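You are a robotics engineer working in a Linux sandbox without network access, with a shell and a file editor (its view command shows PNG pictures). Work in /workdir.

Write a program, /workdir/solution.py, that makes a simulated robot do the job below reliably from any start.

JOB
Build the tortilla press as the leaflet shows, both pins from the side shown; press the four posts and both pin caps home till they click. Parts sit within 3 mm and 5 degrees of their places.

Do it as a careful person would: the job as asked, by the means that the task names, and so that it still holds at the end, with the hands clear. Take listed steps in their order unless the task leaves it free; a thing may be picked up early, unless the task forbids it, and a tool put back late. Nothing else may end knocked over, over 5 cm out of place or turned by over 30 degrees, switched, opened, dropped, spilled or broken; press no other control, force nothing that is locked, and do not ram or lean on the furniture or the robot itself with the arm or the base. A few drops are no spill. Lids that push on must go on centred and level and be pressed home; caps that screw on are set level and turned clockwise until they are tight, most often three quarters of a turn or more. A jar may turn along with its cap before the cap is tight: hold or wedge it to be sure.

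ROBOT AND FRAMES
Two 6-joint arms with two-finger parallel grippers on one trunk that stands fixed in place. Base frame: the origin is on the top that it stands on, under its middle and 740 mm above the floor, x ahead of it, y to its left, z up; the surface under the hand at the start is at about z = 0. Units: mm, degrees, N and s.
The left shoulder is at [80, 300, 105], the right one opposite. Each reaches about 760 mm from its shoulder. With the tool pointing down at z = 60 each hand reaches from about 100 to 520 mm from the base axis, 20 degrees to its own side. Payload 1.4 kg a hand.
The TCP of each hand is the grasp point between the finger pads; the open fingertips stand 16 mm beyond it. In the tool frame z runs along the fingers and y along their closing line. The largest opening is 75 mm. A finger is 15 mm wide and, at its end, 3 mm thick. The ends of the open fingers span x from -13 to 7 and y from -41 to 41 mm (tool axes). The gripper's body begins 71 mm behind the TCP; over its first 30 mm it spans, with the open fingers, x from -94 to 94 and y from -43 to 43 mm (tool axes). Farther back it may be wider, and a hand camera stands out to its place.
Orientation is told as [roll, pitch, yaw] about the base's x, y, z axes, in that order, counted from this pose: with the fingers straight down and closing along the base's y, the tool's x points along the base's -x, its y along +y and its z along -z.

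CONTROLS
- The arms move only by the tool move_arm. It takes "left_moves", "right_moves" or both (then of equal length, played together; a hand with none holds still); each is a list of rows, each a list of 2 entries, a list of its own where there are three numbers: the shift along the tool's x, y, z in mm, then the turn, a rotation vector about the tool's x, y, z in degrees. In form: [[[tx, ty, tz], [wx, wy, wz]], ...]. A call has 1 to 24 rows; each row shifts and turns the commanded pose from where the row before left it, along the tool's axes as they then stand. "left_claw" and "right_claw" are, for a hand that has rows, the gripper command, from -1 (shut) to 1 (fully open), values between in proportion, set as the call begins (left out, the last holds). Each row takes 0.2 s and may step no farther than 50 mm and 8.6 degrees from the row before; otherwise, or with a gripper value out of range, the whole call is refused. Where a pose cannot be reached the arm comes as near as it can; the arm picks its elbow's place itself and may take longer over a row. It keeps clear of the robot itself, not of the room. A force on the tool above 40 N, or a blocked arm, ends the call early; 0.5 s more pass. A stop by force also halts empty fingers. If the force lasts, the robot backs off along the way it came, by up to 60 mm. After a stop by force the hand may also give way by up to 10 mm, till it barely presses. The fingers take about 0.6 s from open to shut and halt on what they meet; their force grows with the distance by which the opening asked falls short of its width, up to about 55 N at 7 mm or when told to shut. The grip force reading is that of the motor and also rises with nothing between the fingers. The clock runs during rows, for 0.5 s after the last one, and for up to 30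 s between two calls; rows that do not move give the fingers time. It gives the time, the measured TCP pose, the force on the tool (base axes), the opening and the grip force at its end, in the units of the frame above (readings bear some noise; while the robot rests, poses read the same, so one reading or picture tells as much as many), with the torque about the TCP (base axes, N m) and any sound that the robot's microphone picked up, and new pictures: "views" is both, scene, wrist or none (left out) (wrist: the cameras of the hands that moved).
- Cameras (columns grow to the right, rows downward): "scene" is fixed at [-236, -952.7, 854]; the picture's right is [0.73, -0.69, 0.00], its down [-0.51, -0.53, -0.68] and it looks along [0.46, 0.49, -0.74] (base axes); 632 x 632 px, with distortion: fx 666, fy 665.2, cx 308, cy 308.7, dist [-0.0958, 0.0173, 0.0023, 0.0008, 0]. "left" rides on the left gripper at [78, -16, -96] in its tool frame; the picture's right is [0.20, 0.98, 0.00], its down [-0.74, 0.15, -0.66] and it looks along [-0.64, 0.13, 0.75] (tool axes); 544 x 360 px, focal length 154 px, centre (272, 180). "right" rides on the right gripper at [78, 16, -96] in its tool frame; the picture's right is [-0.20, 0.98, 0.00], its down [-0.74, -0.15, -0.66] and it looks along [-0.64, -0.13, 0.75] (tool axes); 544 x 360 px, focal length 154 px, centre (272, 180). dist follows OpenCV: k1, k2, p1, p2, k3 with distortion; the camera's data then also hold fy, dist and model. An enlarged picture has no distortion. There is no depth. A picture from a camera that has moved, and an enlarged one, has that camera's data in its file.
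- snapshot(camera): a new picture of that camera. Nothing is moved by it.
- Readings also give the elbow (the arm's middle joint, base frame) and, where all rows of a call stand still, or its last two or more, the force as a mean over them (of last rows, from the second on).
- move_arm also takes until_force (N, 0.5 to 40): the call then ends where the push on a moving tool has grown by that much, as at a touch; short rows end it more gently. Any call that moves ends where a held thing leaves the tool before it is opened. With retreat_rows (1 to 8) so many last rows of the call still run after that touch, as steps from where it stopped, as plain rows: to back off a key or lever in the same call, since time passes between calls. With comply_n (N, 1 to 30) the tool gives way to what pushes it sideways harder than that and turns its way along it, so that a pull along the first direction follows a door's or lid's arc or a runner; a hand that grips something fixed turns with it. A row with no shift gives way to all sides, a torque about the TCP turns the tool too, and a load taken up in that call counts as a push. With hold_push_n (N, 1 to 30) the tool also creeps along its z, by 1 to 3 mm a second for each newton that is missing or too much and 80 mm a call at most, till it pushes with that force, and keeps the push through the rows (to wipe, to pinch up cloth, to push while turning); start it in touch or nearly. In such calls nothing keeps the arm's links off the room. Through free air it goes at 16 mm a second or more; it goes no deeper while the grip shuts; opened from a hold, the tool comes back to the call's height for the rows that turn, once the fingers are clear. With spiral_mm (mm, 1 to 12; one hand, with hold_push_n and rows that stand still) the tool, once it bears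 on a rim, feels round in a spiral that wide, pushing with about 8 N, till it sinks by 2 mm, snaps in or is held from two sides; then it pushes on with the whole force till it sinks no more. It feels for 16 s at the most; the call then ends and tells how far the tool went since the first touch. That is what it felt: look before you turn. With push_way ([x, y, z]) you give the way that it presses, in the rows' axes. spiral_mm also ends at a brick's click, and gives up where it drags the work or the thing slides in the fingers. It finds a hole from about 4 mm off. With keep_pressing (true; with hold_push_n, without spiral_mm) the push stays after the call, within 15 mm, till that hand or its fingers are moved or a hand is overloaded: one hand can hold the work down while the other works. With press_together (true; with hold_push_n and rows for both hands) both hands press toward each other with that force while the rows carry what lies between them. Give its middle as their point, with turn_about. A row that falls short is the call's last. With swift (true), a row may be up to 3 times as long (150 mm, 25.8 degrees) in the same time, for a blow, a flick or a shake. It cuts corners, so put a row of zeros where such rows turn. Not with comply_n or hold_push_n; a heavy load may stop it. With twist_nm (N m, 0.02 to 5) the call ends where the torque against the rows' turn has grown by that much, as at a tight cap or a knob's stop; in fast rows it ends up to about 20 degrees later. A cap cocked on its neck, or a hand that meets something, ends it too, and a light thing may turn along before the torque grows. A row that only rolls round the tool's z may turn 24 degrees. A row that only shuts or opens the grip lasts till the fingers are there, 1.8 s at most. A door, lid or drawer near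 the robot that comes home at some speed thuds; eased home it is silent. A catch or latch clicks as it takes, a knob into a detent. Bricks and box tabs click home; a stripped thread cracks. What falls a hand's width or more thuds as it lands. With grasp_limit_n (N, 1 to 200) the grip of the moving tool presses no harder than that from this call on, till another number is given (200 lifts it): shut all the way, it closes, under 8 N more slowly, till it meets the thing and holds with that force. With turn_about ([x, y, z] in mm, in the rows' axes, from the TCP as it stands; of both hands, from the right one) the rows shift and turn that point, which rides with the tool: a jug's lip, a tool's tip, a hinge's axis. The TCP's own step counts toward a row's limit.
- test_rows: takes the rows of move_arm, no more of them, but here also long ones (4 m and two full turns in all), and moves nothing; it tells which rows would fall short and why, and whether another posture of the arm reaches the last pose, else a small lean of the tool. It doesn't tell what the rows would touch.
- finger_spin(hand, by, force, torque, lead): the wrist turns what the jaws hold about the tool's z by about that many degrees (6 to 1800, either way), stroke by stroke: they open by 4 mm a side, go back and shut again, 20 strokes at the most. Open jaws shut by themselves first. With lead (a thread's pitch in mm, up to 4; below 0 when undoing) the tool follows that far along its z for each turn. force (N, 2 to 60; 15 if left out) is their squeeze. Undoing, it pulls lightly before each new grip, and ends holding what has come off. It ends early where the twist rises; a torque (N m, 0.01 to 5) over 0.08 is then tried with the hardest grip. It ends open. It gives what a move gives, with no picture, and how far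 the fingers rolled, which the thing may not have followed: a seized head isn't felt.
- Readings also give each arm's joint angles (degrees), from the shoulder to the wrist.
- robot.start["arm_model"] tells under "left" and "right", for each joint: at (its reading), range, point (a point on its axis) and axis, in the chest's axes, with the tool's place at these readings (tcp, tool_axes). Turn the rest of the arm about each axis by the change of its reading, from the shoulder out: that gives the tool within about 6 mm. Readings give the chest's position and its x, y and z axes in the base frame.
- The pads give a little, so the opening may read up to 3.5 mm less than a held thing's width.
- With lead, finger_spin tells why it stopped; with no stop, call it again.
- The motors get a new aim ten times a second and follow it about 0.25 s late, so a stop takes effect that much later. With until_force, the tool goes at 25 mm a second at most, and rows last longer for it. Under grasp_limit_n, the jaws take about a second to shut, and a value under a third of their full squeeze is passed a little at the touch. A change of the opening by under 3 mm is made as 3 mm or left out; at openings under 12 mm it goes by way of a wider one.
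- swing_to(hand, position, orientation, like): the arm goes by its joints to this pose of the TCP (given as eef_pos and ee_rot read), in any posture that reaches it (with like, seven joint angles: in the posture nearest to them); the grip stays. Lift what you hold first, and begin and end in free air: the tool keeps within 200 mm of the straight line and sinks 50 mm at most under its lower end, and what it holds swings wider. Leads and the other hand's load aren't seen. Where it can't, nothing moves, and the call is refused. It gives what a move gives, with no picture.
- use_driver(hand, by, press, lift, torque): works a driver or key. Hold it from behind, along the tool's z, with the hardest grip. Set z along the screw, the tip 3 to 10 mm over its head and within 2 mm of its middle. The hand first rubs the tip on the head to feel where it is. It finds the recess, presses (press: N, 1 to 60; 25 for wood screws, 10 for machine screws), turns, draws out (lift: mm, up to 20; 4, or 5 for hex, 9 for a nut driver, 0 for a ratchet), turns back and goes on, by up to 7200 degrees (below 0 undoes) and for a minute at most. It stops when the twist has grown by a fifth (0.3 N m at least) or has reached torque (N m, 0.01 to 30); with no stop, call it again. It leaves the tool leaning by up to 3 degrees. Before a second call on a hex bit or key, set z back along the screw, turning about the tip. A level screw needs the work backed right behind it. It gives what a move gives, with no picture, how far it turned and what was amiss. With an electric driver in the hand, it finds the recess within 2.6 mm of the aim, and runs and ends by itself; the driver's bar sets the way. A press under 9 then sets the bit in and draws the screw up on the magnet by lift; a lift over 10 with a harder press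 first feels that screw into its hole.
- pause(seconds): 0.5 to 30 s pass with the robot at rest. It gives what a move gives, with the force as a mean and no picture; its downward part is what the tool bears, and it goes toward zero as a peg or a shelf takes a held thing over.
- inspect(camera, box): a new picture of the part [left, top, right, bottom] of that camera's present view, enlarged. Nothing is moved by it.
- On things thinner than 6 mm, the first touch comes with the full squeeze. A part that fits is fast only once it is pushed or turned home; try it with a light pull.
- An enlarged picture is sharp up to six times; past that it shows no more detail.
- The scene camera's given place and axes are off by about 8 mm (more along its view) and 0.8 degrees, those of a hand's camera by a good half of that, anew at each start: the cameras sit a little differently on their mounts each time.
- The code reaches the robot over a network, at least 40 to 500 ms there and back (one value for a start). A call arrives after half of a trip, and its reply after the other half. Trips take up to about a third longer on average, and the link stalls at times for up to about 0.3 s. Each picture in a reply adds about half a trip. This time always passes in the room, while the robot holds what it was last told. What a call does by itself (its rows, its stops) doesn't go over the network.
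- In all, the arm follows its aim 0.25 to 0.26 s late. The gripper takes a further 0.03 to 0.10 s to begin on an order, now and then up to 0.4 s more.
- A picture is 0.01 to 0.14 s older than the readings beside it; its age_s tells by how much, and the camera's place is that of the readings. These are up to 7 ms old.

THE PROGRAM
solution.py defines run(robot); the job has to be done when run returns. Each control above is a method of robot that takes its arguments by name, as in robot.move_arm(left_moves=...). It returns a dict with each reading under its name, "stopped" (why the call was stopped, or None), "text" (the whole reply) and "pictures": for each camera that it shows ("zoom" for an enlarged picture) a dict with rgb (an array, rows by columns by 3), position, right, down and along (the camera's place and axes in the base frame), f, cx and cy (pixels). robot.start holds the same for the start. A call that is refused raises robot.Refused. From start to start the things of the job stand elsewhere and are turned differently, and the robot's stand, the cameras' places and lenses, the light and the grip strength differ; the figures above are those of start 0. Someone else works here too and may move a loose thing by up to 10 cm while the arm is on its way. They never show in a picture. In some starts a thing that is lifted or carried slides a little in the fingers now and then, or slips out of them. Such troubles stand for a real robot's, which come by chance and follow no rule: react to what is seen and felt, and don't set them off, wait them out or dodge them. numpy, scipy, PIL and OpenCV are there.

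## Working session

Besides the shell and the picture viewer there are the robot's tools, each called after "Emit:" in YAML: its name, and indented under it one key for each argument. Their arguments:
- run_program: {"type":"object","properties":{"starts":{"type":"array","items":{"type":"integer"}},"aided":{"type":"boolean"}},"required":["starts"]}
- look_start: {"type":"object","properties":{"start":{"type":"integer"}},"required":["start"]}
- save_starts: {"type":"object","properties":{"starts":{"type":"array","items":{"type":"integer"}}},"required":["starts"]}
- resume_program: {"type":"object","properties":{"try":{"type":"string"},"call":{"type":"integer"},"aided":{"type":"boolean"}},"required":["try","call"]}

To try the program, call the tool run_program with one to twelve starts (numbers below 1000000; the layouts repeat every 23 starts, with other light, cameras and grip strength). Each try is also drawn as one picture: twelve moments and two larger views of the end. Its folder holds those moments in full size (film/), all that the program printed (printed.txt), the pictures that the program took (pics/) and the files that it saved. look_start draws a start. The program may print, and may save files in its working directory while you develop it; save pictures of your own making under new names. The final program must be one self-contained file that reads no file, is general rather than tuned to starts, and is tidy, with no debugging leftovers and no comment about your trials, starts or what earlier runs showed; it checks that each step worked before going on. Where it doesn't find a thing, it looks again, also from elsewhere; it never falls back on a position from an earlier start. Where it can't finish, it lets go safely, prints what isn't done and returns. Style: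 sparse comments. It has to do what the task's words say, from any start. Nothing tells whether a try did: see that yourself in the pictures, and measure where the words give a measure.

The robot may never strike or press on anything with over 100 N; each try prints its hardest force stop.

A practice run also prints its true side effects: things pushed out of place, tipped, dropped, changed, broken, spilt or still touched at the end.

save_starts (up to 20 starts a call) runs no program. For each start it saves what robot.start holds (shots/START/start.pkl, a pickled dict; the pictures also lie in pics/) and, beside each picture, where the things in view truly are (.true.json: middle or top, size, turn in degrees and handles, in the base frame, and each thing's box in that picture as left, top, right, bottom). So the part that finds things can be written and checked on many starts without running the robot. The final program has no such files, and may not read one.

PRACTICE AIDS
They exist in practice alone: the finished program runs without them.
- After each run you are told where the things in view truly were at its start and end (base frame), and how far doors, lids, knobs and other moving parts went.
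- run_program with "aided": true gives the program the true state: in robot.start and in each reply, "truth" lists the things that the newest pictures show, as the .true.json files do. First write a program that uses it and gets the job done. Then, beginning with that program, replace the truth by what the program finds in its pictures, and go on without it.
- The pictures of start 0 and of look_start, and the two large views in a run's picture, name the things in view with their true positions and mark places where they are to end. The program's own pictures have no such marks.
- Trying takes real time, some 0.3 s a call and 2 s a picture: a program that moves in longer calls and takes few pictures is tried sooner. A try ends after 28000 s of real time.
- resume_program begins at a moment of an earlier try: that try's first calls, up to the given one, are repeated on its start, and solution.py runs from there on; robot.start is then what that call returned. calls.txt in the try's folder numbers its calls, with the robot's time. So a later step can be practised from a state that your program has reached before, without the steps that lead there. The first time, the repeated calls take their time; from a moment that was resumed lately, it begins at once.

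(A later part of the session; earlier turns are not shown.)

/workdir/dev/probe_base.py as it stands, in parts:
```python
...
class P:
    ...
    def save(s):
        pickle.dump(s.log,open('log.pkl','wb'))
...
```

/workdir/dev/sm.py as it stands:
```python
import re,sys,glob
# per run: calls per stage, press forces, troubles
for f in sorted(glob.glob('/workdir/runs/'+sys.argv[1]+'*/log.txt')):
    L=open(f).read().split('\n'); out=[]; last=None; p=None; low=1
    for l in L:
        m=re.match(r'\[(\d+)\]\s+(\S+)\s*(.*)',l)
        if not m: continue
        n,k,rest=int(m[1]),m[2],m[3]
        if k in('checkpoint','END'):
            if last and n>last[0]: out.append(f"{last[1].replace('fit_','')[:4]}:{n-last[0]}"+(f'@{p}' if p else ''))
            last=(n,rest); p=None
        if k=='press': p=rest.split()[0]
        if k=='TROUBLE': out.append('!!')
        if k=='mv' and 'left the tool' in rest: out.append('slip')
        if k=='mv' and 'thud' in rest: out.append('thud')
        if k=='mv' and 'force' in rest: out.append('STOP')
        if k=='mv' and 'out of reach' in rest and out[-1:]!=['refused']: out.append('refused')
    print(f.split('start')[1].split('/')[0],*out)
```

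Emit:
run_program:
  starts: [115,121,124,127,136,118,137,132,116,120,130,129]

```text
start 115: the program ran to its end; ended at 1000 s after 838 calls; force stops 0; side effects: none; picture: runs/039_start115/film.png
truly, at the start (base frame, mm): press base middle [289.0, -369.0, 14.0], turned -88.0 degrees; press lid middle [225.0, -131.0, 21.0], turned 58.0 degrees; press lever middle [389.0, -70.0, 25.0], turned -2.0 degrees; hinge pin middle [181.0, -699.0, 22.0], turned 0.0 degrees; hinge pin middle [236.0, -699.0, 22.0], turned 0.0 degrees; short post middle [398.0, -738.0, 8.0], turned 159.0 degrees; short post middle [102.0, -501.0, 8.0], turned -73.0 degrees; tall post middle [69.0, -693.0, 8.0], turned -45.0 degrees; tall post middle [402.0, -669.0, 8.0], turned -1.0 degrees; pin cap middle [288.0, -660.0, 17.0], turned -180.0 degrees; pin cap middle [288.0, -720.0, 17.0], turned -180.0 degrees; gift crate middle [297.0, 215.0, 20.0], turned -90.0 degrees; tortilla press leaflet middle [559.0, -427.0, 133.0], turned -89.0 degrees; cactus jelly jar middle [270.0, 45.0, 41.0], turned -90.0 degrees; post rack middle [205.0, -545.0, 10.0], turned -90.0 degrees; cactus jelly jar middle [160.0, 45.0, 41.0], turned -90.0 degrees
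truly, at the end (base frame, mm): press base middle [289.0, -368.0, 14.0], turned -88.0 degrees; press lid middle [301.0, -367.0, 48.0], turned -88.0 degrees; press lever middle [299.0, -367.0, 94.0], turned -89.0 degrees; hinge pin middle [185.0, -373.0, 81.0], turned 1.0 degrees; hinge pin middle [389.0, -367.0, 56.0], turned 2.0 degrees; short post middle [389.0, -389.0, 42.0], turned 92.0 degrees; short post middle [388.0, -341.0, 42.0], turned 91.0 degrees; tall post middle [185.0, -395.0, 54.0], turned 92.0 degrees; tall post middle [184.0, -347.0, 54.0], turned 92.0 degrees; pin cap middle [387.0, -324.0, 56.0], turned -178.0 degrees; pin cap middle [184.0, -330.0, 81.0], turned 1.0 degrees; post rack middle [205.0, -545.0, 10.0], turned -90.0 degrees; gift crate middle [297.0, 215.0, 20.0], turned -90.0 degrees; pin board middle [235.0, -695.0, 11.0], turned -90.0 degrees
The press is built.

start 121: the program ran to its end; ended at 1335 s after 1101 calls; force stops 0; side effects: none; picture: runs/039_start121/film.png
truly, at the start (base frame, mm): press base middle [358.0, -328.0, 14.0], turned -92.0 degrees; press lid middle [189.0, -80.0, 21.0], turned -98.0 degrees; press lever middle [417.0, -81.0, 25.0], turned -7.0 degrees; hinge pin middle [221.0, -656.0, 22.0], turned 2.0 degrees; hinge pin middle [276.0, -654.0, 22.0], turned 2.0 degrees; short post middle [390.0, -463.0, 8.0], turned -38.0 degrees; short post middle [57.0, -504.0, 8.0], turned -103.0 degrees; tall post middle [452.0, -659.0, 8.0], turned -51.0 degrees; tall post middle [382.0, -532.0, 8.0], turned -151.0 degrees; pin cap middle [328.0, -613.0, 17.0], turned -178.0 degrees; pin cap middle [330.0, -673.0, 17.0], turned -178.0 degrees; gift crate middle [347.0, 265.0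, 20.0], turned -90.0 degrees; pin board middle [276.0, -650.0, 11.0], turned -88.0 degrees; cactus jelly jar middle [320.0, 95.0, 41.0], turned -90.0 degrees; post rack middle [255.0, -495.0, 10.0], turned -90.0 degrees
truly, at the end (base frame, mm): press base middle [358.0, -328.0, 14.0], turned -93.0 degrees; press lid middle [371.0, -329.0, 48.0], turned -93.0 degrees; press lever middle [369.0, -328.0, 94.0], turned -93.0 degrees; hinge pin middle [255.0, -325.0, 81.0], turned -3.0 degrees; hinge pin middle [458.0, -335.0, 56.0], turned -3.0 degrees; short post middle [459.0, -309.0, 42.0], turned 87.0 degrees; short post middle [457.0, -356.0, 42.0], turned 88.0 degrees; tall post middle [253.0, -346.0, 54.0], turned 87.0 degrees; tall post middle [255.0, -299.0, 54.0], turned 87.0 degrees; pin cap middle [460.0, -292.0, 56.0], turned 177.0 degrees; pin cap middle [257.0, -282.0, 81.0], turned 177.0 degrees; post rack middle [255.0, -495.0, 10.0], turned -90.0 degrees; pin board middle [277.0, -650.0, 11.0], turned -87.0 degrees; gift crate middle [347.0, 265.0, 20.0], turned -90.0 degrees; cactus jelly jar middle [210.0, 95.0, 41.0], turned -90.0 degrees
Trouble: the tall post is not seen where it was expected.
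Trouble: the tall post cannot be found.
Trouble: the tall post is not seen where it was expected.
The press is built.

start 124: the program ran to its end; ended at 1035 s after 687 calls; force stops 0; side effects: none; picture: runs/039_start124/film.png
truly, at the start (base frame, mm): press base middle [343.0, -10.0, 14.0], turned -89.0 degrees; press lid middle [265.0, 243.0, 21.0], turned 6.0 degrees; press lever middle [436.0, 264.0, 25.0], turned 5.0 degrees; hinge pin middle [156.0, -362.0, 22.0], turned -4.0 degrees; hinge pin middle [211.0, -365.0, 22.0], turned -4.0 degrees; short post middle [446.0, -213.0, 8.0], turned -118.0 degrees; short post middle [122.0, -121.0, 8.0], turned 44.0 degrees; tall post middle [154.0, 17.0, 8.0], turned 124.0 degrees; tall post middle [410.0, -145.0, 42.0], turned 145.0 degrees; pin cap middle [266.0, -330.0, 17.0], turned 176.0 degrees; pin cap middle [262.0, -390.0, 17.0], turned 176.0 degrees; cactus jelly jar middle [320.0, 395.0, 41.0], turned -90.0 degrees; post rack middle [255.0, -195.0, 10.0], turned -90.0 degrees; cactus jelly jar middle [210.0, 395.0, 41.0], turned -90.0 degrees; pin board middle [211.0, -361.0, 11.0], turned -94.0 degrees; gift crate middle [347.0, 565.0, 20.0], turned -90.0 degrees
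truly, at the end (base frame, mm): press base middle [343.0, -10.0, 14.0], turned -89.0 degrees; press lid middle [356.0, -10.0, 48.0], turned -89.0 degrees; press lever middle [409.0, -9.0, 94.0], turned -89.0 degrees; hinge pin middle [239.0, -13.0, 81.0], turned -179.0 degrees; hinge pin middle [443.0, -11.0, 56.0], turned -179.0 degrees; short post middle [443.0, 15.0, 42.0], turned 91.0 degrees; short post middle [443.0, -33.0, 42.0], turned 91.0 degrees; tall post middle [239.0, -35.0, 54.0], turned -89.0 degrees; tall post middle [239.0, 13.0, 54.0], turned -89.0 degrees; pin cap middle [442.0, 32.0, 56.0], turned -179.0 degrees; pin cap middle [238.0, 30.0, 81.0], turned -179.0 degrees; pin board middle [213.0, -361.0, 11.0], turned -93.0 degrees; post rack middle [255.0, -195.0, 10.0], turned -90.0 degrees; gift crate middle [347.0, 565.0, 20.0], turned -90.0 degrees; cactus jelly jar middle [320.0, 395.0, 41.0], turned -90.0 degrees
The press is built.

start 127: the program ran to its end; ended at 993 s after 813 calls; force stops 0; side effects: none; picture: runs/039_start127/film.png
truly, at the start (base frame, mm): press base middle [340.0, -330.0, 14.0], turned -90.0 degrees; press lid middle [219.0, -107.0, 21.0], turned -110.0 degrees; press lever middle [485.0, 0.0, 25.0], turned -23.0 degrees; hinge pin middle [323.0, -671.0, 22.0], turned 3.0 degrees; hinge pin middle [378.0, -668.0, 22.0], turned 3.0 degrees; short post middle [398.0, -541.0, 8.0], turned 22.0 degrees; short post middle [372.0, -467.0, 8.0], turned -83.0 degrees; tall post middle [119.0, -603.0, 8.0], turned 111.0 degrees; tall post middle [130.0, -427.0, 8.0], turned 103.0 degrees; pin cap middle [428.0, -627.0, 17.0], turned -177.0 degrees; pin cap middle [431.0, -687.0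, 17.0], turned -177.0 degrees; gift crate middle [347.0, 265.0, 20.0], turned -90.0 degrees; cactus jelly jar middle [320.0, 95.0, 41.0], turned -90.0 degrees; post rack middle [255.0, -495.0, 10.0], turned -90.0 degrees; cactus jelly jar middle [210.0, 95.0, 41.0], turned -90.0 degrees; pin board middle [377.0, -664.0, 11.0], turned -87.0 degrees
truly, at the end (base frame, mm): press base middle [341.0, -318.0, 14.0], turned -86.0 degrees; press lid middle [354.0, -317.0, 48.0], turned -86.0 degrees; press lever middle [352.0, -317.0, 94.0], turned -86.0 degrees; hinge pin middle [237.0, -326.0, 81.0], turned 4.0 degrees; hinge pin middle [441.0, -313.0, 56.0], turned 5.0 degrees; short post middle [443.0, -335.0, 42.0], turned -86.0 degrees; short post middle [440.0, -287.0, 42.0], turned -86.0 degrees; tall post middle [239.0, -348.0, 54.0], turned 94.0 degrees; tall post middle [236.0, -301.0, 54.0], turned 95.0 degrees; pin cap middle [438.0, -270.0, 56.0], turned -175.0 degrees; pin cap middle [234.0, -283.0, 81.0], turned 4.0 degrees; gift crate middle [347.0, 265.0, 20.0], turned -90.0 degrees; post rack middle [255.0, -495.0, 10.0], turned -90.0 degrees; cactus jelly jar middle [320.0, 95.0, 41.0], turned -90.0 degrees
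Trouble: the pin does not go through.
Trouble: the pin does not go through.
Trouble: the pin does not go through.
The press is built.

start 136: the program ran to its end; ended at 881 s after 701 calls; force stops 0; side effects: none; picture: runs/039_start136/film.png
truly, at the start (base frame, mm): press base middle [300.0, 93.0, 14.0], turned 88.0 degrees; press lid middle [249.0, 313.0, 21.0], turned -105.0 degrees; press lever middle [557.0, 275.0, 25.0], turned -93.0 degrees; hinge pin middle [233.0, -260.0, 22.0], turned -3.0 degrees; hinge pin middle [288.0, -262.0, 22.0], turned -3.0 degrees; short post middle [415.0, -71.0, 8.0], turned 125.0 degrees; short post middle [127.0, -74.0, 8.0], turned 162.0 degrees; tall post middle [438.0, -284.0, 8.0], turned 159.0 degrees; tall post middle [32.0, -140.0, 8.0], turned 163.0 degrees; pin cap middle [342.0, -225.0, 17.0], turned 178.0 degrees; pin cap middle [340.0, -285.0, 17.0], turned 178.0 degrees; pin board middle [288.0, -258.0, 11.0], turned -92.0 degrees; cactus jelly jar middle [320.0, 495.0, 41.0], turned -90.0 degrees; post rack middle [255.0, -95.0, 10.0], turned -90.0 degrees; cactus jelly jar middle [210.0, 495.0, 41.0], turned -90.0 degrees; tortilla press leaflet middle [602.0, -84.0, 133.0], turned -89.0 degrees
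truly, at the end (base frame, mm): press base middle [300.0, 93.0, 14.0], turned 88.0 degrees; press lid middle [287.0, 94.0, 48.0], turned 89.0 degrees; press lever middle [290.0, 94.0, 95.0], turned 88.0 degrees; hinge pin middle [404.0, 93.0, 81.0], turned 178.0 degrees; hinge pin middle [200.0, 99.0, 56.0], turned 179.0 degrees; short post middle [200.0, 73.0, 42.0], turned 89.0 degrees; short post middle [201.0, 120.0, 42.0], turned 88.0 degrees; tall post middle [405.0, 114.0, 54.0], turned 88.0 degrees; tall post middle [404.0, 67.0, 54.0], turned -92.0 degrees; pin cap middle [199.0, 56.0, 56.0], turned -1.0 degrees; pin cap middle [402.0, 49.0, 81.0], turned -2.0 degrees; cactus jelly jar middle [210.0, 495.0, 41.0], turned -90.0 degrees; cactus jelly jar middle [320.0, 495.0, 41.0], turned -90.0 degrees; gift crate middle [347.0, 665.0, 20.0], turned -90.0 degrees; pin board middle [288.0, -258.0, 11.0], turned -93.0 degrees; post rack middle [255.0, -95.0, 10.0], turned -90.0 degrees
The press is built.

start 118: the program ran to its end; ended at 1014 s after 741 calls; force stops 0; side effects: none; picture: runs/039_start118/film.png
truly, at the start (base frame, mm): press base middle [345.0, 71.0, 14.0], turned -93.0 degrees; press lid middle [271.0, 305.0, 21.0], turned 48.0 degrees; press lever middle [449.0, 351.0, 25.0], turned 8.0 degrees; hinge pin middle [315.0, -247.0, 22.0], turned -11.0 degrees; hinge pin middle [369.0, -258.0, 22.0], turned -11.0 degrees; short post middle [134.0, -226.0, 8.0], turned 86.0 degrees; short post middle [157.0, -29.0, 8.0], turned 176.0 degrees; tall post middle [113.0, -94.0, 8.0], turned 174.0 degrees; tall post middle [148.0, 30.0, 8.0], turned -12.0 degrees; pin cap middle [428.0, -230.0, 17.0], turned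 169.0 degrees; pin cap middle [416.0, -289.0, 17.0], turned 169.0 degrees; pin board middle [369.0, -254.0, 11.0], turned -101.0 degrees; cactus jelly jar middle [320.0, 495.0, 41.0], turned -90.0 degrees; post rack middle [255.0, -95.0, 10.0], turned -90.0 degrees; cactus jelly jar middle [210.0, 495.0, 41.0], turned -90.0 degrees; tortilla press leaflet middle [605.0, 22.0, 133.0], turned -92.0 degrees
truly, at the end (base frame, mm): press base middle [344.0, 72.0, 14.0], turned -93.0 degrees; press lid middle [271.0, 305.0, 21.0], turned 48.0 degrees; press lever middle [449.0, 351.0, 25.0], turned 8.0 degrees; hinge pin middle [315.0, -247.0, 22.0], turned -11.0 degrees; short post middle [443.0, 43.0, 42.0], turned 88.0 degrees; short post middle [445.0, 90.0, 42.0], turned -93.0 degrees; tall post middle [191.0, -28.0, 23.0], turned 90.0 degrees; tall post middle [242.0, 100.0, 54.0], turned 88.0 degrees; pin cap middle [428.0, -230.0, 17.0], turned 169.0 degrees; cactus jelly jar middle [210.0, 495.0, 41.0], turned -90.0 degrees; cactus jelly jar middle [320.0, 495.0, 41.0], turned -90.0 degrees; gift crate middle [347.0, 665.0, 20.0], turned -90.0 degrees; pin board middle [369.0, -254.0, 11.0], turned -101.0 degrees
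Trouble: the right hand was stopped on its way.
Trouble: the tall post cannot be found.
Trouble: the tall post cannot be found.
Not done: the right tall post, the lid, the lid's pin, the lid's cap, the check of the lid, the lever, the lever's pin, the lever's cap, the check of the lever.

start 137: the program ran to its end; ended at 911 s after 643 calls; force stops 0; side effects: none; picture: runs/039_start137/film.png
truly, at the start (base frame, mm): press base middle [334.0, 31.0, 14.0], turned -91.0 degrees; press lid middle [272.0, 244.0, 21.0], turned 98.0 degrees; press lever middle [425.0, 298.0, 25.0], turned -3.0 degrees; hinge pin middle [293.0, -299.0, 22.0], turned 0.0 degrees; hinge pin middle [348.0, -298.0, 22.0], turned 0.0 degrees; short post middle [392.0, -165.0, 8.0], turned 141.0 degrees; short post middle [117.0, -147.0, 8.0], turned 81.0 degrees; tall post middle [231.0, -351.0, 12.0], turned -128.0 degrees; tall post middle [147.0, 11.0, 8.0], turned -60.0 degrees; pin cap middle [400.0, -259.0, 17.0], turned -180.0 degrees; pin cap middle [401.0, -319.0, 17.0], turned -180.0 degrees; pin board middle [348.0, -294.0, 11.0], turned -90.0 degrees; cactus jelly jar middle [320.0, 445.0, 41.0], turned -90.0 degrees; post rack middle [255.0, -145.0, 10.0], turned -90.0 degrees; cactus jelly jar middle [210.0, 445.0, 41.0], turned -90.0 degrees; tortilla press leaflet middle [602.0, 53.0, 133.0], turned -87.0 degrees
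truly, at the end (base frame, mm): press base middle [333.0, 31.0, 14.0], turned -91.0 degrees; press lid middle [346.0, 31.0, 48.0], turned -91.0 degrees; press lever middle [344.0, 32.0, 94.0], turned -91.0 degrees; hinge pin middle [230.0, 31.0, 81.0], turned -1.0 degrees; hinge pin middle [433.0, 28.0, 56.0], turned -1.0 degrees; short post middle [434.0, 54.0, 42.0], turned -91.0 degrees; short post middle [433.0, 6.0, 42.0], turned -91.0 degrees; tall post middle [229.0, 9.0, 54.0], turned -91.0 degrees; tall post middle [230.0, 57.0, 54.0], turned 89.0 degrees; pin cap middle [434.0, 71.0, 56.0], turned 179.0 degrees; pin cap middle [230.0, 75.0, 81.0], turned 179.0 degrees; cactus jelly jar middle [210.0, 445.0, 41.0], turned -90.0 degrees; gift crate middle [347.0, 615.0, 20.0], turned -90.0 degrees; cactus jelly jar middle [320.0, 445.0, 41.0], turned -90.0 degrees; pin board middle [347.0, -294.0, 11.0], turned -90.0 degrees; post rack middle [255.0, -145.0, 10.0], turned -90.0 degrees
The press is built.

start 132: the program ran to its end; ended at 873 s after 603 calls; force stops 0; side effects: none; picture: runs/039_start132/film.png
truly, at the start (base frame, mm): press base middle [340.0, 20.0, 14.0], turned -90.0 degrees; press lid middle [233.0, 284.0, 21.0], turned 180.0 degrees; press lever middle [429.0, 313.0, 25.0], turned -22.0 degrees; hinge pin middle [182.0, -296.0, 22.0], turned 5.0 degrees; hinge pin middle [237.0, -291.0, 22.0], turned 5.0 degrees; short post middle [129.0, -12.0, 8.0], turned 64.0 degrees; short post middle [247.0, -385.0, 8.0], turned -179.0 degrees; tall post middle [443.0, -154.0, 8.0], turned 173.0 degrees; tall post middle [346.0, -109.0, 8.0], turned -75.0 degrees; pin cap middle [286.0, -247.0, 17.0],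 turned -175.0 degrees; pin cap middle [291.0, -307.0, 17.0], turned -175.0 degrees; cactus jelly jar middle [320.0, 445.0, 41.0], turned -90.0 degrees; pin board middle [236.0, -287.0, 11.0], turned -85.0 degrees; post rack middle [255.0, -145.0, 10.0], turned -90.0 degrees; cactus jelly jar middle [210.0, 445.0, 41.0], turned -90.0 degrees; tortilla press leaflet middle [609.0, 40.0, 133.0], turned -89.0 degrees
truly, at the end (base frame, mm): press base middle [340.0, 21.0, 14.0], turned -90.0 degrees; press lid middle [352.0, 21.0, 48.0], turned -90.0 degrees; press lever middle [351.0, 21.0, 94.0], turned -90.0 degrees; hinge pin middle [237.0, 19.0, 81.0], turned 0.0 degrees; hinge pin middle [440.0, 18.0, 56.0], turned 180.0 degrees; short post middle [440.0, 44.0, 42.0], turned -90.0 degrees; short post middle [440.0, -3.0, 42.0], turned 89.0 degrees; tall post middle [236.0, -3.0, 54.0], turned 90.0 degrees; tall post middle [236.0, 45.0, 54.0], turned 90.0 degrees; pin cap middle [440.0, 61.0, 56.0], turned 180.0 degrees; pin cap middle [237.0, 62.0, 81.0], turned 180.0 degrees; cactus jelly jar middle [210.0, 445.0, 41.0], turned -90.0 degrees; cactus jelly jar middle [320.0, 445.0, 41.0], turned -90.0 degrees; gift crate middle [347.0, 615.0, 20.0], turned -90.0 degrees; pin board middle [236.0, -287.0, 11.0], turned -85.0 degrees; post rack middle [255.0, -145.0, 10.0], turned -90.0 degrees
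The press is built.

start 116: the program ran to its end; ended at 844 s after 621 calls; force stops 0; side effects: none; picture: runs/039_start116/film.png
truly, at the start (base frame, mm): press base middle [345.0, -28.0, 14.0], turned -92.0 degrees; press lid middle [233.0, 165.0, 21.0], turned 87.0 degrees; press lever middle [350.0, 296.0, 25.0], turned 88.0 degrees; hinge pin middle [200.0, -365.0, 22.0], turned 11.0 degrees; hinge pin middle [253.0, -354.0, 22.0], turned 11.0 degrees; short post middle [157.0, -69.0, 8.0], turned -125.0 degrees; short post middle [440.0, -227.0, 8.0], turned 37.0 degrees; tall post middle [84.0, -74.0, 8.0], turned -108.0 degrees; tall post middle [410.0, -376.0, 8.0], turned 179.0 degrees; pin cap middle [297.0, -305.0, 17.0], turned -169.0 degrees; pin cap middle [309.0, -364.0, 17.0], turned -169.0 degrees; cactus jelly jar middle [320.0, 395.0, 41.0], turned -90.0 degrees; pin board middle [252.0, -350.0, 11.0], turned -79.0 degrees; post rack middle [255.0, -195.0, 10.0], turned -90.0 degrees; cactus jelly jar middle [210.0, 395.0, 41.0], turned -90.0 degrees; tortilla press leaflet middle [601.0, -72.0, 133.0], turned -88.0 degrees
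truly, at the end (base frame, mm): press base middle [345.0, -27.0, 14.0], turned -92.0 degrees; press lid middle [357.0, -28.0, 48.0], turned -92.0 degrees; press lever middle [356.0, -28.0, 94.0], turned -92.0 degrees; hinge pin middle [241.0, -26.0, 81.0], turned 179.0 degrees; hinge pin middle [445.0, -33.0, 56.0], turned 178.0 degrees; short post middle [446.0, -7.0, 42.0], turned 88.0 degrees; short post middle [444.0, -55.0, 42.0], turned -92.0 degrees; tall post middle [242.0, 0.0, 54.0], turned 88.0 degrees; tall post middle [240.0, -48.0, 54.0], turned -91.0 degrees; pin cap middle [447.0, 10.0, 56.0], turned 178.0 degrees; pin cap middle [242.0, 17.0, 81.0], turned 178.0 degrees; gift crate middle [347.0, 565.0, 20.0], turned -90.0 degrees; cactus jelly jar middle [210.0, 395.0, 41.0], turned -90.0 degrees; cactus jelly jar middle [320.0, 395.0, 41.0], turned -90.0 degrees; pin board middle [253.0, -350.0, 11.0], turned -78.0 degrees; post rack middle [255.0, -195.0, 10.0], turned -90.0 degrees
The press is built.

start 120: the program ran to its end; ended at 1042 s after 794 calls; force stops 0; side effects: none; picture: runs/039_start120/film.png
truly, at the start (base frame, mm): press base middle [359.0, 68.0, 14.0], turned -91.0 degrees; press lid middle [251.0, 283.0, 21.0], turned 99.0 degrees; press lever middle [456.0, 343.0, 25.0], turned 9.0 degrees; hinge pin middle [223.0, -242.0, 22.0], turned -6.0 degrees; hinge pin middle [278.0, -247.0, 22.0], turned -6.0 degrees; short post middle [130.0, -203.0, 8.0], turned 36.0 degrees; short post middle [435.0, -125.0, 8.0], turned -163.0 degrees; tall post middle [123.0, 84.0, 8.0], turned -141.0 degrees; tall post middle [107.0, -52.0, 8.0], turned 117.0 degrees; pin cap middle [334.0, -214.0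, 17.0], turned 174.0 degrees; pin cap middle [328.0, -274.0, 17.0], turned 174.0 degrees; pin board middle [278.0, -243.0, 11.0], turned -96.0 degrees; cactus jelly jar middle [320.0, 495.0, 41.0], turned -90.0 degrees; post rack middle [255.0, -95.0, 10.0], turned -90.0 degrees; cactus jelly jar middle [210.0, 495.0, 41.0], turned -90.0 degrees; tortilla press leaflet middle [604.0, 40.0, 133.0], turned -90.0 degrees
truly, at the end (base frame, mm): press base middle [360.0, 68.0, 14.0], turned -91.0 degrees; press lid middle [372.0, 67.0, 48.0], turned -91.0 degrees; press lever middle [427.0, 67.0, 94.0], turned -92.0 degrees; hinge pin middle [256.0, 67.0, 81.0], turned -1.0 degrees; hinge pin middle [460.0, 64.0, 56.0], turned 180.0 degrees; short post middle [459.0, 42.0, 42.0], turned 89.0 degrees; short post middle [460.0, 90.0, 42.0], turned 90.0 degrees; tall post middle [256.0, 93.0, 54.0], turned 89.0 degrees; tall post middle [255.0, 45.0, 54.0], turned 89.0 degrees; pin cap middle [257.0, 110.0, 81.0], turned 179.0 degrees; pin cap middle [460.0, 107.0, 56.0], turned 179.0 degrees; cactus jelly jar middle [210.0, 495.0, 41.0], turned -90.0 degrees; cactus jelly jar middle [320.0, 495.0, 41.0], turned -90.0 degrees; gift crate middle [347.0, 665.0, 20.0], turned -90.0 degrees
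Trouble: the tall post does not find its socket.
The press is built.

start 130: the program ran to its end; ended at 1209 s after 667 calls; force stops 0; side effects: none; picture: runs/039_start130/film.png
truly, at the start (base frame, mm): press base middle [340.0, -130.0, 14.0], turned -90.0 degrees; press lid middle [239.0, 98.0, 21.0], turned -39.0 degrees; press lever middle [426.0, 146.0, 25.0], turned 3.0 degrees; hinge pin middle [201.0, -456.0, 22.0], turned 7.0 degrees; hinge pin middle [256.0, -449.0, 22.0], turned 7.0 degrees; short post middle [441.0, -419.0, 8.0], turned 141.0 degrees; short post middle [142.0, -71.0, 8.0], turned 160.0 degrees; tall post middle [347.0, -296.0, 8.0], turned 78.0 degrees; tall post middle [437.0, -273.0, 8.0], turned 48.0 degrees; pin cap middle [303.0, -404.0, 17.0], turned -172.0 degrees; pin cap middle [311.0, -463.0, 17.0], turned -172.0 degrees; cactus jelly jar middle [320.0, 295.0, 41.0], turned -90.0 degrees; pin board middle [255.0, -445.0, 11.0], turned -82.0 degrees; cactus jelly jar middle [210.0, 295.0, 41.0], turned -90.0 degrees; gift crate middle [347.0, 465.0, 20.0], turned -90.0 degrees; post rack middle [255.0, -295.0, 10.0], turned -90.0 degrees
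truly, at the end (base frame, mm): press base middle [340.0, -130.0, 14.0], turned -90.0 degrees; press lid middle [353.0, -129.0, 48.0], turned -90.0 degrees; press lever middle [350.0, -130.0, 94.0], turned -90.0 degrees; hinge pin middle [236.0, -132.0, 81.0], turned 0.0 degrees; hinge pin middle [439.0, -132.0, 56.0], turned 0.0 degrees; short post middle [440.0, -154.0, 42.0], turned 90.0 degrees; short post middle [440.0, -106.0, 42.0], turned -90.0 degrees; tall post middle [236.0, -106.0, 54.0], turned -90.0 degrees; tall post middle [236.0, -153.0, 54.0], turned -90.0 degrees; pin cap middle [439.0, -89.0, 56.0], turned 180.0 degrees; pin cap middle [236.0, -88.0, 81.0], turned 180.0 degrees; pin board middle [255.0, -445.0, 11.0], turned -82.0 degrees; gift crate middle [347.0, 465.0, 20.0], turned -90.0 degrees; post rack middle [255.0, -295.0, 10.0], turned -90.0 degrees; cactus jelly jar middle [210.0, 295.0, 41.0], turned -90.0 degrees; cactus jelly jar middle [320.0, 295.0, 41.0], turned -90.0 degrees
The press is built.

start 129: the program ran to its end; ended at 1161 s after 969 calls; force stops 0; side effects: none; picture: runs/039_start129/film.png
truly, at the start (base frame, mm): press base middle [297.0, -17.0, 14.0], turned -89.0 degrees; press lid middle [242.0, 235.0, 21.0], turned -91.0 degrees; press lever middle [502.0, 240.0, 25.0], turned 25.0 degrees; hinge pin middle [199.0, -368.0, 22.0], turned 2.0 degrees; hinge pin middle [254.0, -365.0, 22.0], turned 2.0 degrees; short post middle [148.0, -226.0, 8.0], turned 109.0 degrees; short post middle [227.0, -257.0, 8.0], turned -60.0 degrees; tall post middle [425.0, -280.0, 8.0], turned 59.0 degrees; tall post middle [79.0, -86.0, 8.0], turned -148.0 degrees; pin cap middle [305.0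, -324.0, 17.0], turned -178.0 degrees; pin cap middle [308.0, -384.0, 17.0], turned -178.0 degrees; cactus jelly jar middle [320.0, 395.0, 41.0], turned -90.0 degrees; pin board middle [254.0, -361.0, 11.0], turned -88.0 degrees; post rack middle [258.0, -190.0, 10.0], turned -90.0 degrees; cactus jelly jar middle [210.0, 395.0, 41.0], turned -90.0 degrees; tortilla press leaflet middle [596.0, -124.0, 133.0], turned -90.0 degrees
truly, at the end (base frame, mm): press base middle [296.0, -20.0, 14.0], turned -89.0 degrees; press lid middle [309.0, -20.0, 48.0], turned -89.0 degrees; press lever middle [307.0, -19.0, 94.0], turned -89.0 degrees; hinge pin middle [192.0, -24.0, 81.0], turned -179.0 degrees; hinge pin middle [396.0, -20.0, 56.0], turned -179.0 degrees; short post middle [397.0, -41.0, 42.0], turned -88.0 degrees; short post middle [396.0, 6.0, 42.0], turned -88.0 degrees; tall post middle [193.0, -46.0, 54.0], turned -89.0 degrees; tall post middle [192.0, 2.0, 54.0], turned 91.0 degrees; pin cap middle [396.0, 24.0, 56.0], turned 1.0 degrees; pin cap middle [192.0, 19.0, 81.0], turned -179.0 degrees; pin board middle [255.0, -361.0, 11.0], turned -87.0 degrees; gift crate middle [347.0, 565.0, 20.0], turned -90.0 degrees; cactus jelly jar middle [210.0, 395.0, 41.0], turned -90.0 degrees; post rack middle [258.0, -189.0, 10.0], turned -90.0 degrees; cactus jelly jar middle [320.0, 395.0, 41.0], turned -90.0 degrees
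Trouble: the lever is not seen where it was expected.
The press is built.
```

```bash
cd /workdir; python3 dev/sm.py 039; grep -h "  span" runs/039*/log.txt | awk '{printf "%.1f ", $3}'; grep "TROUBLE" runs/039*/log.txt | cut -c1-220
```

```text
115 post:141@18 post:82@14 post:44@10 post:46@10 lay:39 pin:42 cap:81@22 revi:10 lay:36 pin:43 cap:219@22 revi:10 lay:2
116 post:50@18 post:43@14 post:51@18 post:56@10 lay:57 pin:47 cap:58@18 revi:9 lay:62 pin:40 cap:71@34 revi:9 lay:2
118 post:73@14 post:89@22 post:54@14 slip !! post:138 !! post:225 post:119
120 post:66@18 post:69@14 post:46@2 !! post:120 post:22@10 lay:56 pin:40 cap:65@26 revi:10 lay:37 pin:36 cap:73@18 revi:10 lay:18
121 post:43@14 post:57@6 post:62@18 slip !! post:164 !! post:196 !! post:125 post:86@10 lay:37 pin:41 cap:63@18 revi:10 lay:38 pin:44 cap:88@30 revi:10 lay:2
124 post:64@22 post:79@22 post:28@30 post:48@18 lay:51 pin:42 cap:66@30 revi:10 lay:45 pin:42 cap:67@18 revi:10 lay:2
127 post:42@18 post:42@18 post:68@10 post:63@14 lay:34 !! pin:93 revi:5 !! lay:67 revi:5 !! lay:64 revi:5 lay:16 cap:72@22 revi:10 lay:35 pin:46 cap:91@18 revi:10 lay:2
129 post:62@18 post:67@10 post:59@14 post:46@14 lay:48 pin:44 cap:66@34 revi:10 slip !! lay:111 lay:33 pin:54 cap:259@18 revi:11 lay:2
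130 post:70@10 post:56@10 post:61@14 post:42@10 refused lay:78 pin:48 cap:70@22 revi:9 lay:40 pin:41 cap:66@22 revi:9 lay:2
132 post:51@14 post:52@18 post:59@6 post:67@22 lay:39 pin:49 cap:62@30 revi:9 lay:40 pin:37 cap:66@26 revi:9 lay:2
136 post:53@22 post:51@18 post:83@22 post:63@18 lay:61 pin:61 cap:85@22 revi:9 lay:55 pin:60 cap:58@18 revi:9 lay:2
137 post:44@10 post:70@18 post:48@6 post:54@14 lay:57 pin:47 cap:63@30 revi:9 lay:37 pin:41 cap:65@18 revi:10 lay:2
24.1 23.0 25.3 23.9 24.8 22.5 24.8 25.3 24.9 24.0 25.5 26.4 24.8 23.7 25.0 25.2 25.4 24.9 24.2 24.4 25.6 24.2 runs/039_start118/log.txt:[279] TROUBLE the right hand was stopped on its way ['attempt:2314', 'g:2515', 'fit_post:1980', 'fetch:1969', 'put_down:1899', 'travel:1137']
runs/039_start118/log.txt:[511] TROUBLE the tall post cannot be found ['attempt:2314', 'g:2515', 'fit_post:1978', 'find:1787']
runs/039_start120/log.txt:[398] TROUBLE the tall post does not find its socket ['attempt:2314', 'g:2515', 'fit_post:2011']
runs/039_start121/log.txt:[231] TROUBLE the tall post is not seen where it was expected ['attempt:2314', 'g:2515', 'fit_post:1980', 'fetch:1965', 'pick:1886', 'check_grip:1798']
runs/039_start121/log.txt:[490] TROUBLE the tall post cannot be found ['attempt:2314', 'g:2515', 'fit_post:1978', 'find:1787']
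runs/039_start121/log.txt:[561] TROUBLE the tall post is not seen where it was expected ['attempt:2314', 'g:2515', 'fit_post:1980', 'fetch:1965', 'pick:1866', 'observe2:2399', 'observe:1008']
runs/039_start127/log.txt:[370] TROUBLE the pin does not go through ['attempt:2314', 'g:2515', 'fit_pin:2218']
runs/039_start127/log.txt:[444] TROUBLE the pin does not go through ['attempt:2314', 'g:2515', 'fit_pin:2218']
runs/039_start127/log.txt:[513] TROUBLE the pin does not go through ['attempt:2314', 'g:2515', 'fit_pin:2218']
runs/039_start129/log.txt:[525] TROUBLE the lever is not seen where it was expected ['attempt:2314', 'g:2515', 'lay:2102', 'fetch:1965', 'pick:1886', 'check_grip:1798']
```

```bash
cd /workdir; ls runs/039_start124/film | tr '\n' ' '; grep -n "checkpoint\|  lay\|  set \|  roll" runs/039_start124/log.txt | tail -24 | cut -c1-170
```

```text
00_0s.png 01_72s.png 02_94s.png 03_145s.png 04_182s.png 05_261s.png 06_330s.png 07_461s.png 08_574s.png 09_791s.png 10_929s.png 11_1035s.png 384:[390]   roll lid -1 [ 0.8 -0.5  2.8] [ 1.  -1.1  2.1] [-5.1  3.9 -6.6]
387:[393]   roll lid -1 [ 1.3 -1.9  3.8] [ 1.5 -4.   4.8] [-0.1 -0.5 -2.5]
393:[399]   set lid [-2.7  5. ] [ 1.  -0.5] [ 1.  -1.3  0.2] [ 0.   1.1 -4.8]
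397:[403]   lay lid [1.2 0.3 0.8] [ 1.2 -0.5]
398:[403] checkpoint fit_pin
435:[445] checkpoint fit_cap
509:[511] checkpoint review
515:[521] checkpoint lay
516:[521]   lay lid [0.8 0.  0.6] [ 0.8 -0.1]
517:[521] checkpoint lay
518:[521]   lay lever [207.8 163.2  69.1] [207.8 370.6]
532:[538]   roll lever -1 [-0.8  0.4 -2.3] [-1.1 -0.9 -4.8] [ 5.3 -6.5  1.3]
537:[543]   roll lever -1 [-2.1 -3.9  0.3] [-1.8 -2.7  2.3] [1.7 0.6 0.8]
540:[546]   roll lever -1 [ 0.1 -1.1  2.5] [0.3 0.6 1.5] [0.5 0.8 0.5]
543:[549]   roll lever -1 [-0.5 -1.   0.1] [-0.5 -0.6 -2.2] [ 0.8 -2.3 -0.8]
546:[552]   roll lever -1 [-4.3  5.6 -2.3] [-4.3  3.6  4. ] [ 2.2 -2.2  3.8]
552:[558]   set lever [-0.3 -3.6] [2.1 0.8] [2.1 1.1 2.8] [-2.3  1.3  3.7]
556:[562]   set lever [-1.3 -3.7] [0.1 0.4] [0.1 0.5 2.6] [ 2.  -1.2  8.1]
560:[566]   lay lever [1.6 0.5 1.5] [1.6 0.8]
561:[566] checkpoint fit_pin
597:[608] checkpoint fit_cap
665:[675] checkpoint review
671:[685] checkpoint lay
672:[685]   lay lever [0.8 1.3 2. ] [0.8 0.3]
```

View /workdir/runs/039_start124/film.png

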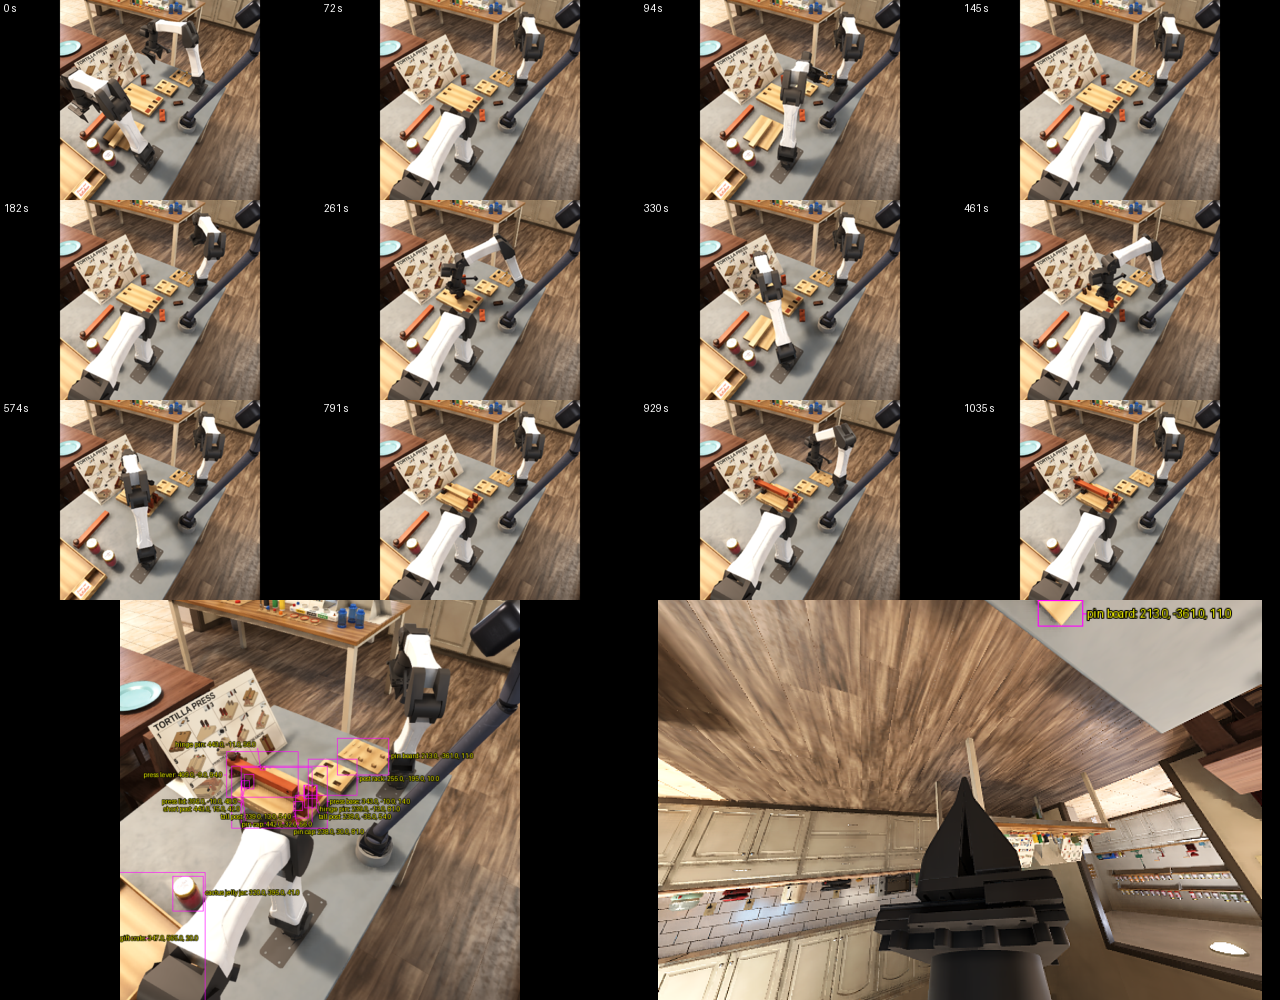

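```bash
cd /workdir && python3 - <<'EOF'
from PIL import Image
import glob
ims=[]
for s,box in ((124,(150,200,370,380)),(120,None)):
    fs=sorted(glob.glob(f'runs/039_start{s}/film/*.png'))
    print(fs[-2:],Image.open(fs[-1]).size)
    o=sorted(glob.glob(f'runs/039_start{s}/obs/o*.jpg'))[-6:]; print(o)
W=Image.new('RGB',(1400,900))
fs=sorted(glob.glob('runs/039_start124/film/*.png'))
for i,f in enumerate(fs[-2:]):
    im=Image.open(f); k=im.size[0]/200
    W.paste(im.crop((int(45*k),int(65*k),int(125*k),int(116*k))).resize((700,446),Image.LANCZOS),(700*i,0))
for i,f in enumerate(sorted(glob.glob('runs/039_start124/obs/o*.jpg'))[-2:]):
    im=Image.open(f); im.thumbnail((700,450)); W.paste(im,(700*i,450))
W.save('dev/o.jpg',quality=90)
EOF
tail -22 runs/039_start124/log.txt | cut -c1-200
```

```text
['runs/039_start124/film/10_929s.png', 'runs/039_start124/film/11_1035s.png'] (640, 400)
['runs/039_start124/obs/o0661_0.jpg', 'runs/039_start124/obs/o0661_1.jpg', 'runs/039_start124/obs/o0664_0.jpg', 'runs/039_start124/obs/o0664_1.jpg', 'runs/039_start124/obs/o0685_0.jpg', 'runs/039_start124/obs/o0685_1.jpg']
['runs/039_start120/film/10_920s.png', 'runs/039_start120/film/11_1042s.png'] (640, 400)
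['runs/039_start120/obs/o0776_1.jpg', 'runs/039_start120/obs/o0779_0.jpg', 'runs/039_start120/obs/o0787_0.jpg', 'runs/039_start120/obs/o0787_1.jpg', 'runs/039_start120/obs/o0791_0.jpg', 'runs/039_start120/obs/o0791_1.jpg']
[669]    mv r 4 t 1000.5 [240.9, -68.7, 87.5] F [3.0, -8.3, 1.2] gap 0.0   
[669]   press 14 (array([-2.8, -0.4,  0.9,  0.3, -0.4, -0.1]), array([ 0. , 10.3, -0.8])) (array([ 1. ,  2.9, -1.2, -0.7, -0. , -0.4]), array([ 3. , -8.3,  1.2]))
[670]    mv l 4 t 1002.1 [237.7, 38.7, 90.4] F [-1.1, 11.6, -1.7] gap 16.8   ['heard: snap']
[670]    mv r 4 t 1002.1 [240.8, -66.7, 87.8] F [3.6, -13.9, 1.1] gap 0.0   ['heard: snap']
[670]   press 18 (array([-3.8, -0.2,  0.2,  0.4, -0.7, -0. ]), array([-1.1, 11.6, -1.7])) (array([ 1.2,  5. , -1.2, -1.1, -0. , -0.6]), array([  3.6, -13.9,   1.1]))
[671]    mv l 11 t 1005.1 [237.9, 41.6, 87.7] F [-3.5, 2.7, -0.5] gap 16.8   
[671]    mv r 11 t 1005.1 [241.4, -71.4, 86.0] F [0.1, 0.4, 0.2] gap 0.0   
[672]    mv r 5 t 1006.8 [240.2, -95.0, 86.1] F [4.1, 2.7, 0.6] gap 0.0   
[672]   span 24.008011160140228
[673]    mv l 2 t 1008.2 [238.4, 42.2, 87.2] F [0.9, -2.0, 1.9] gap 24.8 {'left_claw': -0.33}  
[674]    mv l 5 t 1009.9 [238.8, 41.8, 126.1] F [-0.3, 0.7, -2.2] gap 24.8   
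[675]    mv r 5 t 1011.7 [240.8, -99.4, 119.6] F [-0.4, 0.7, -1.1] gap 0.0   
[675] checkpoint review
[677]    mv l 24 t 1017.8 [32.5, 611.8, 196.6] F [-0.6, -4.3, -3.9] gap 24.8   
[678]    mv l 2 t 1018.9 [2.3, 608.5, 199.2] F [0.2, 0.0, -1.1] gap 24.8   
[680]    mv r 13 t 1022.6 [194.1, -489.3, 190.6] F [1.2, -1.8, 1.9] gap 0.0   
[683]    mv l 20 t 1028.2 [325.5, 87.1, 204.0] F [3.0, -0.9, 2.9] gap 24.8   
[685] obs lw ['1.44 0.57 0.61 lever', '1.43 0.66 0.66 lever', '1.38 0.66 0.66 lever'] base: [ 0.8  2.4 -1.1  0.5 -0.1  0.2] lever: [-0.1  1.1 -1.1  0.5 -0.1  0.2]
[685] checkpoint lay
[685]   lay lever [0.8 1.3 2. ] [0.8 0.3]
[687]    mv l 20 t 1035.2 [4.1, 610.7, 197.1] F [-0.5, -1.3, -3.1] gap 24.8   
[687] END 1620s cpu 161s MB 426
```

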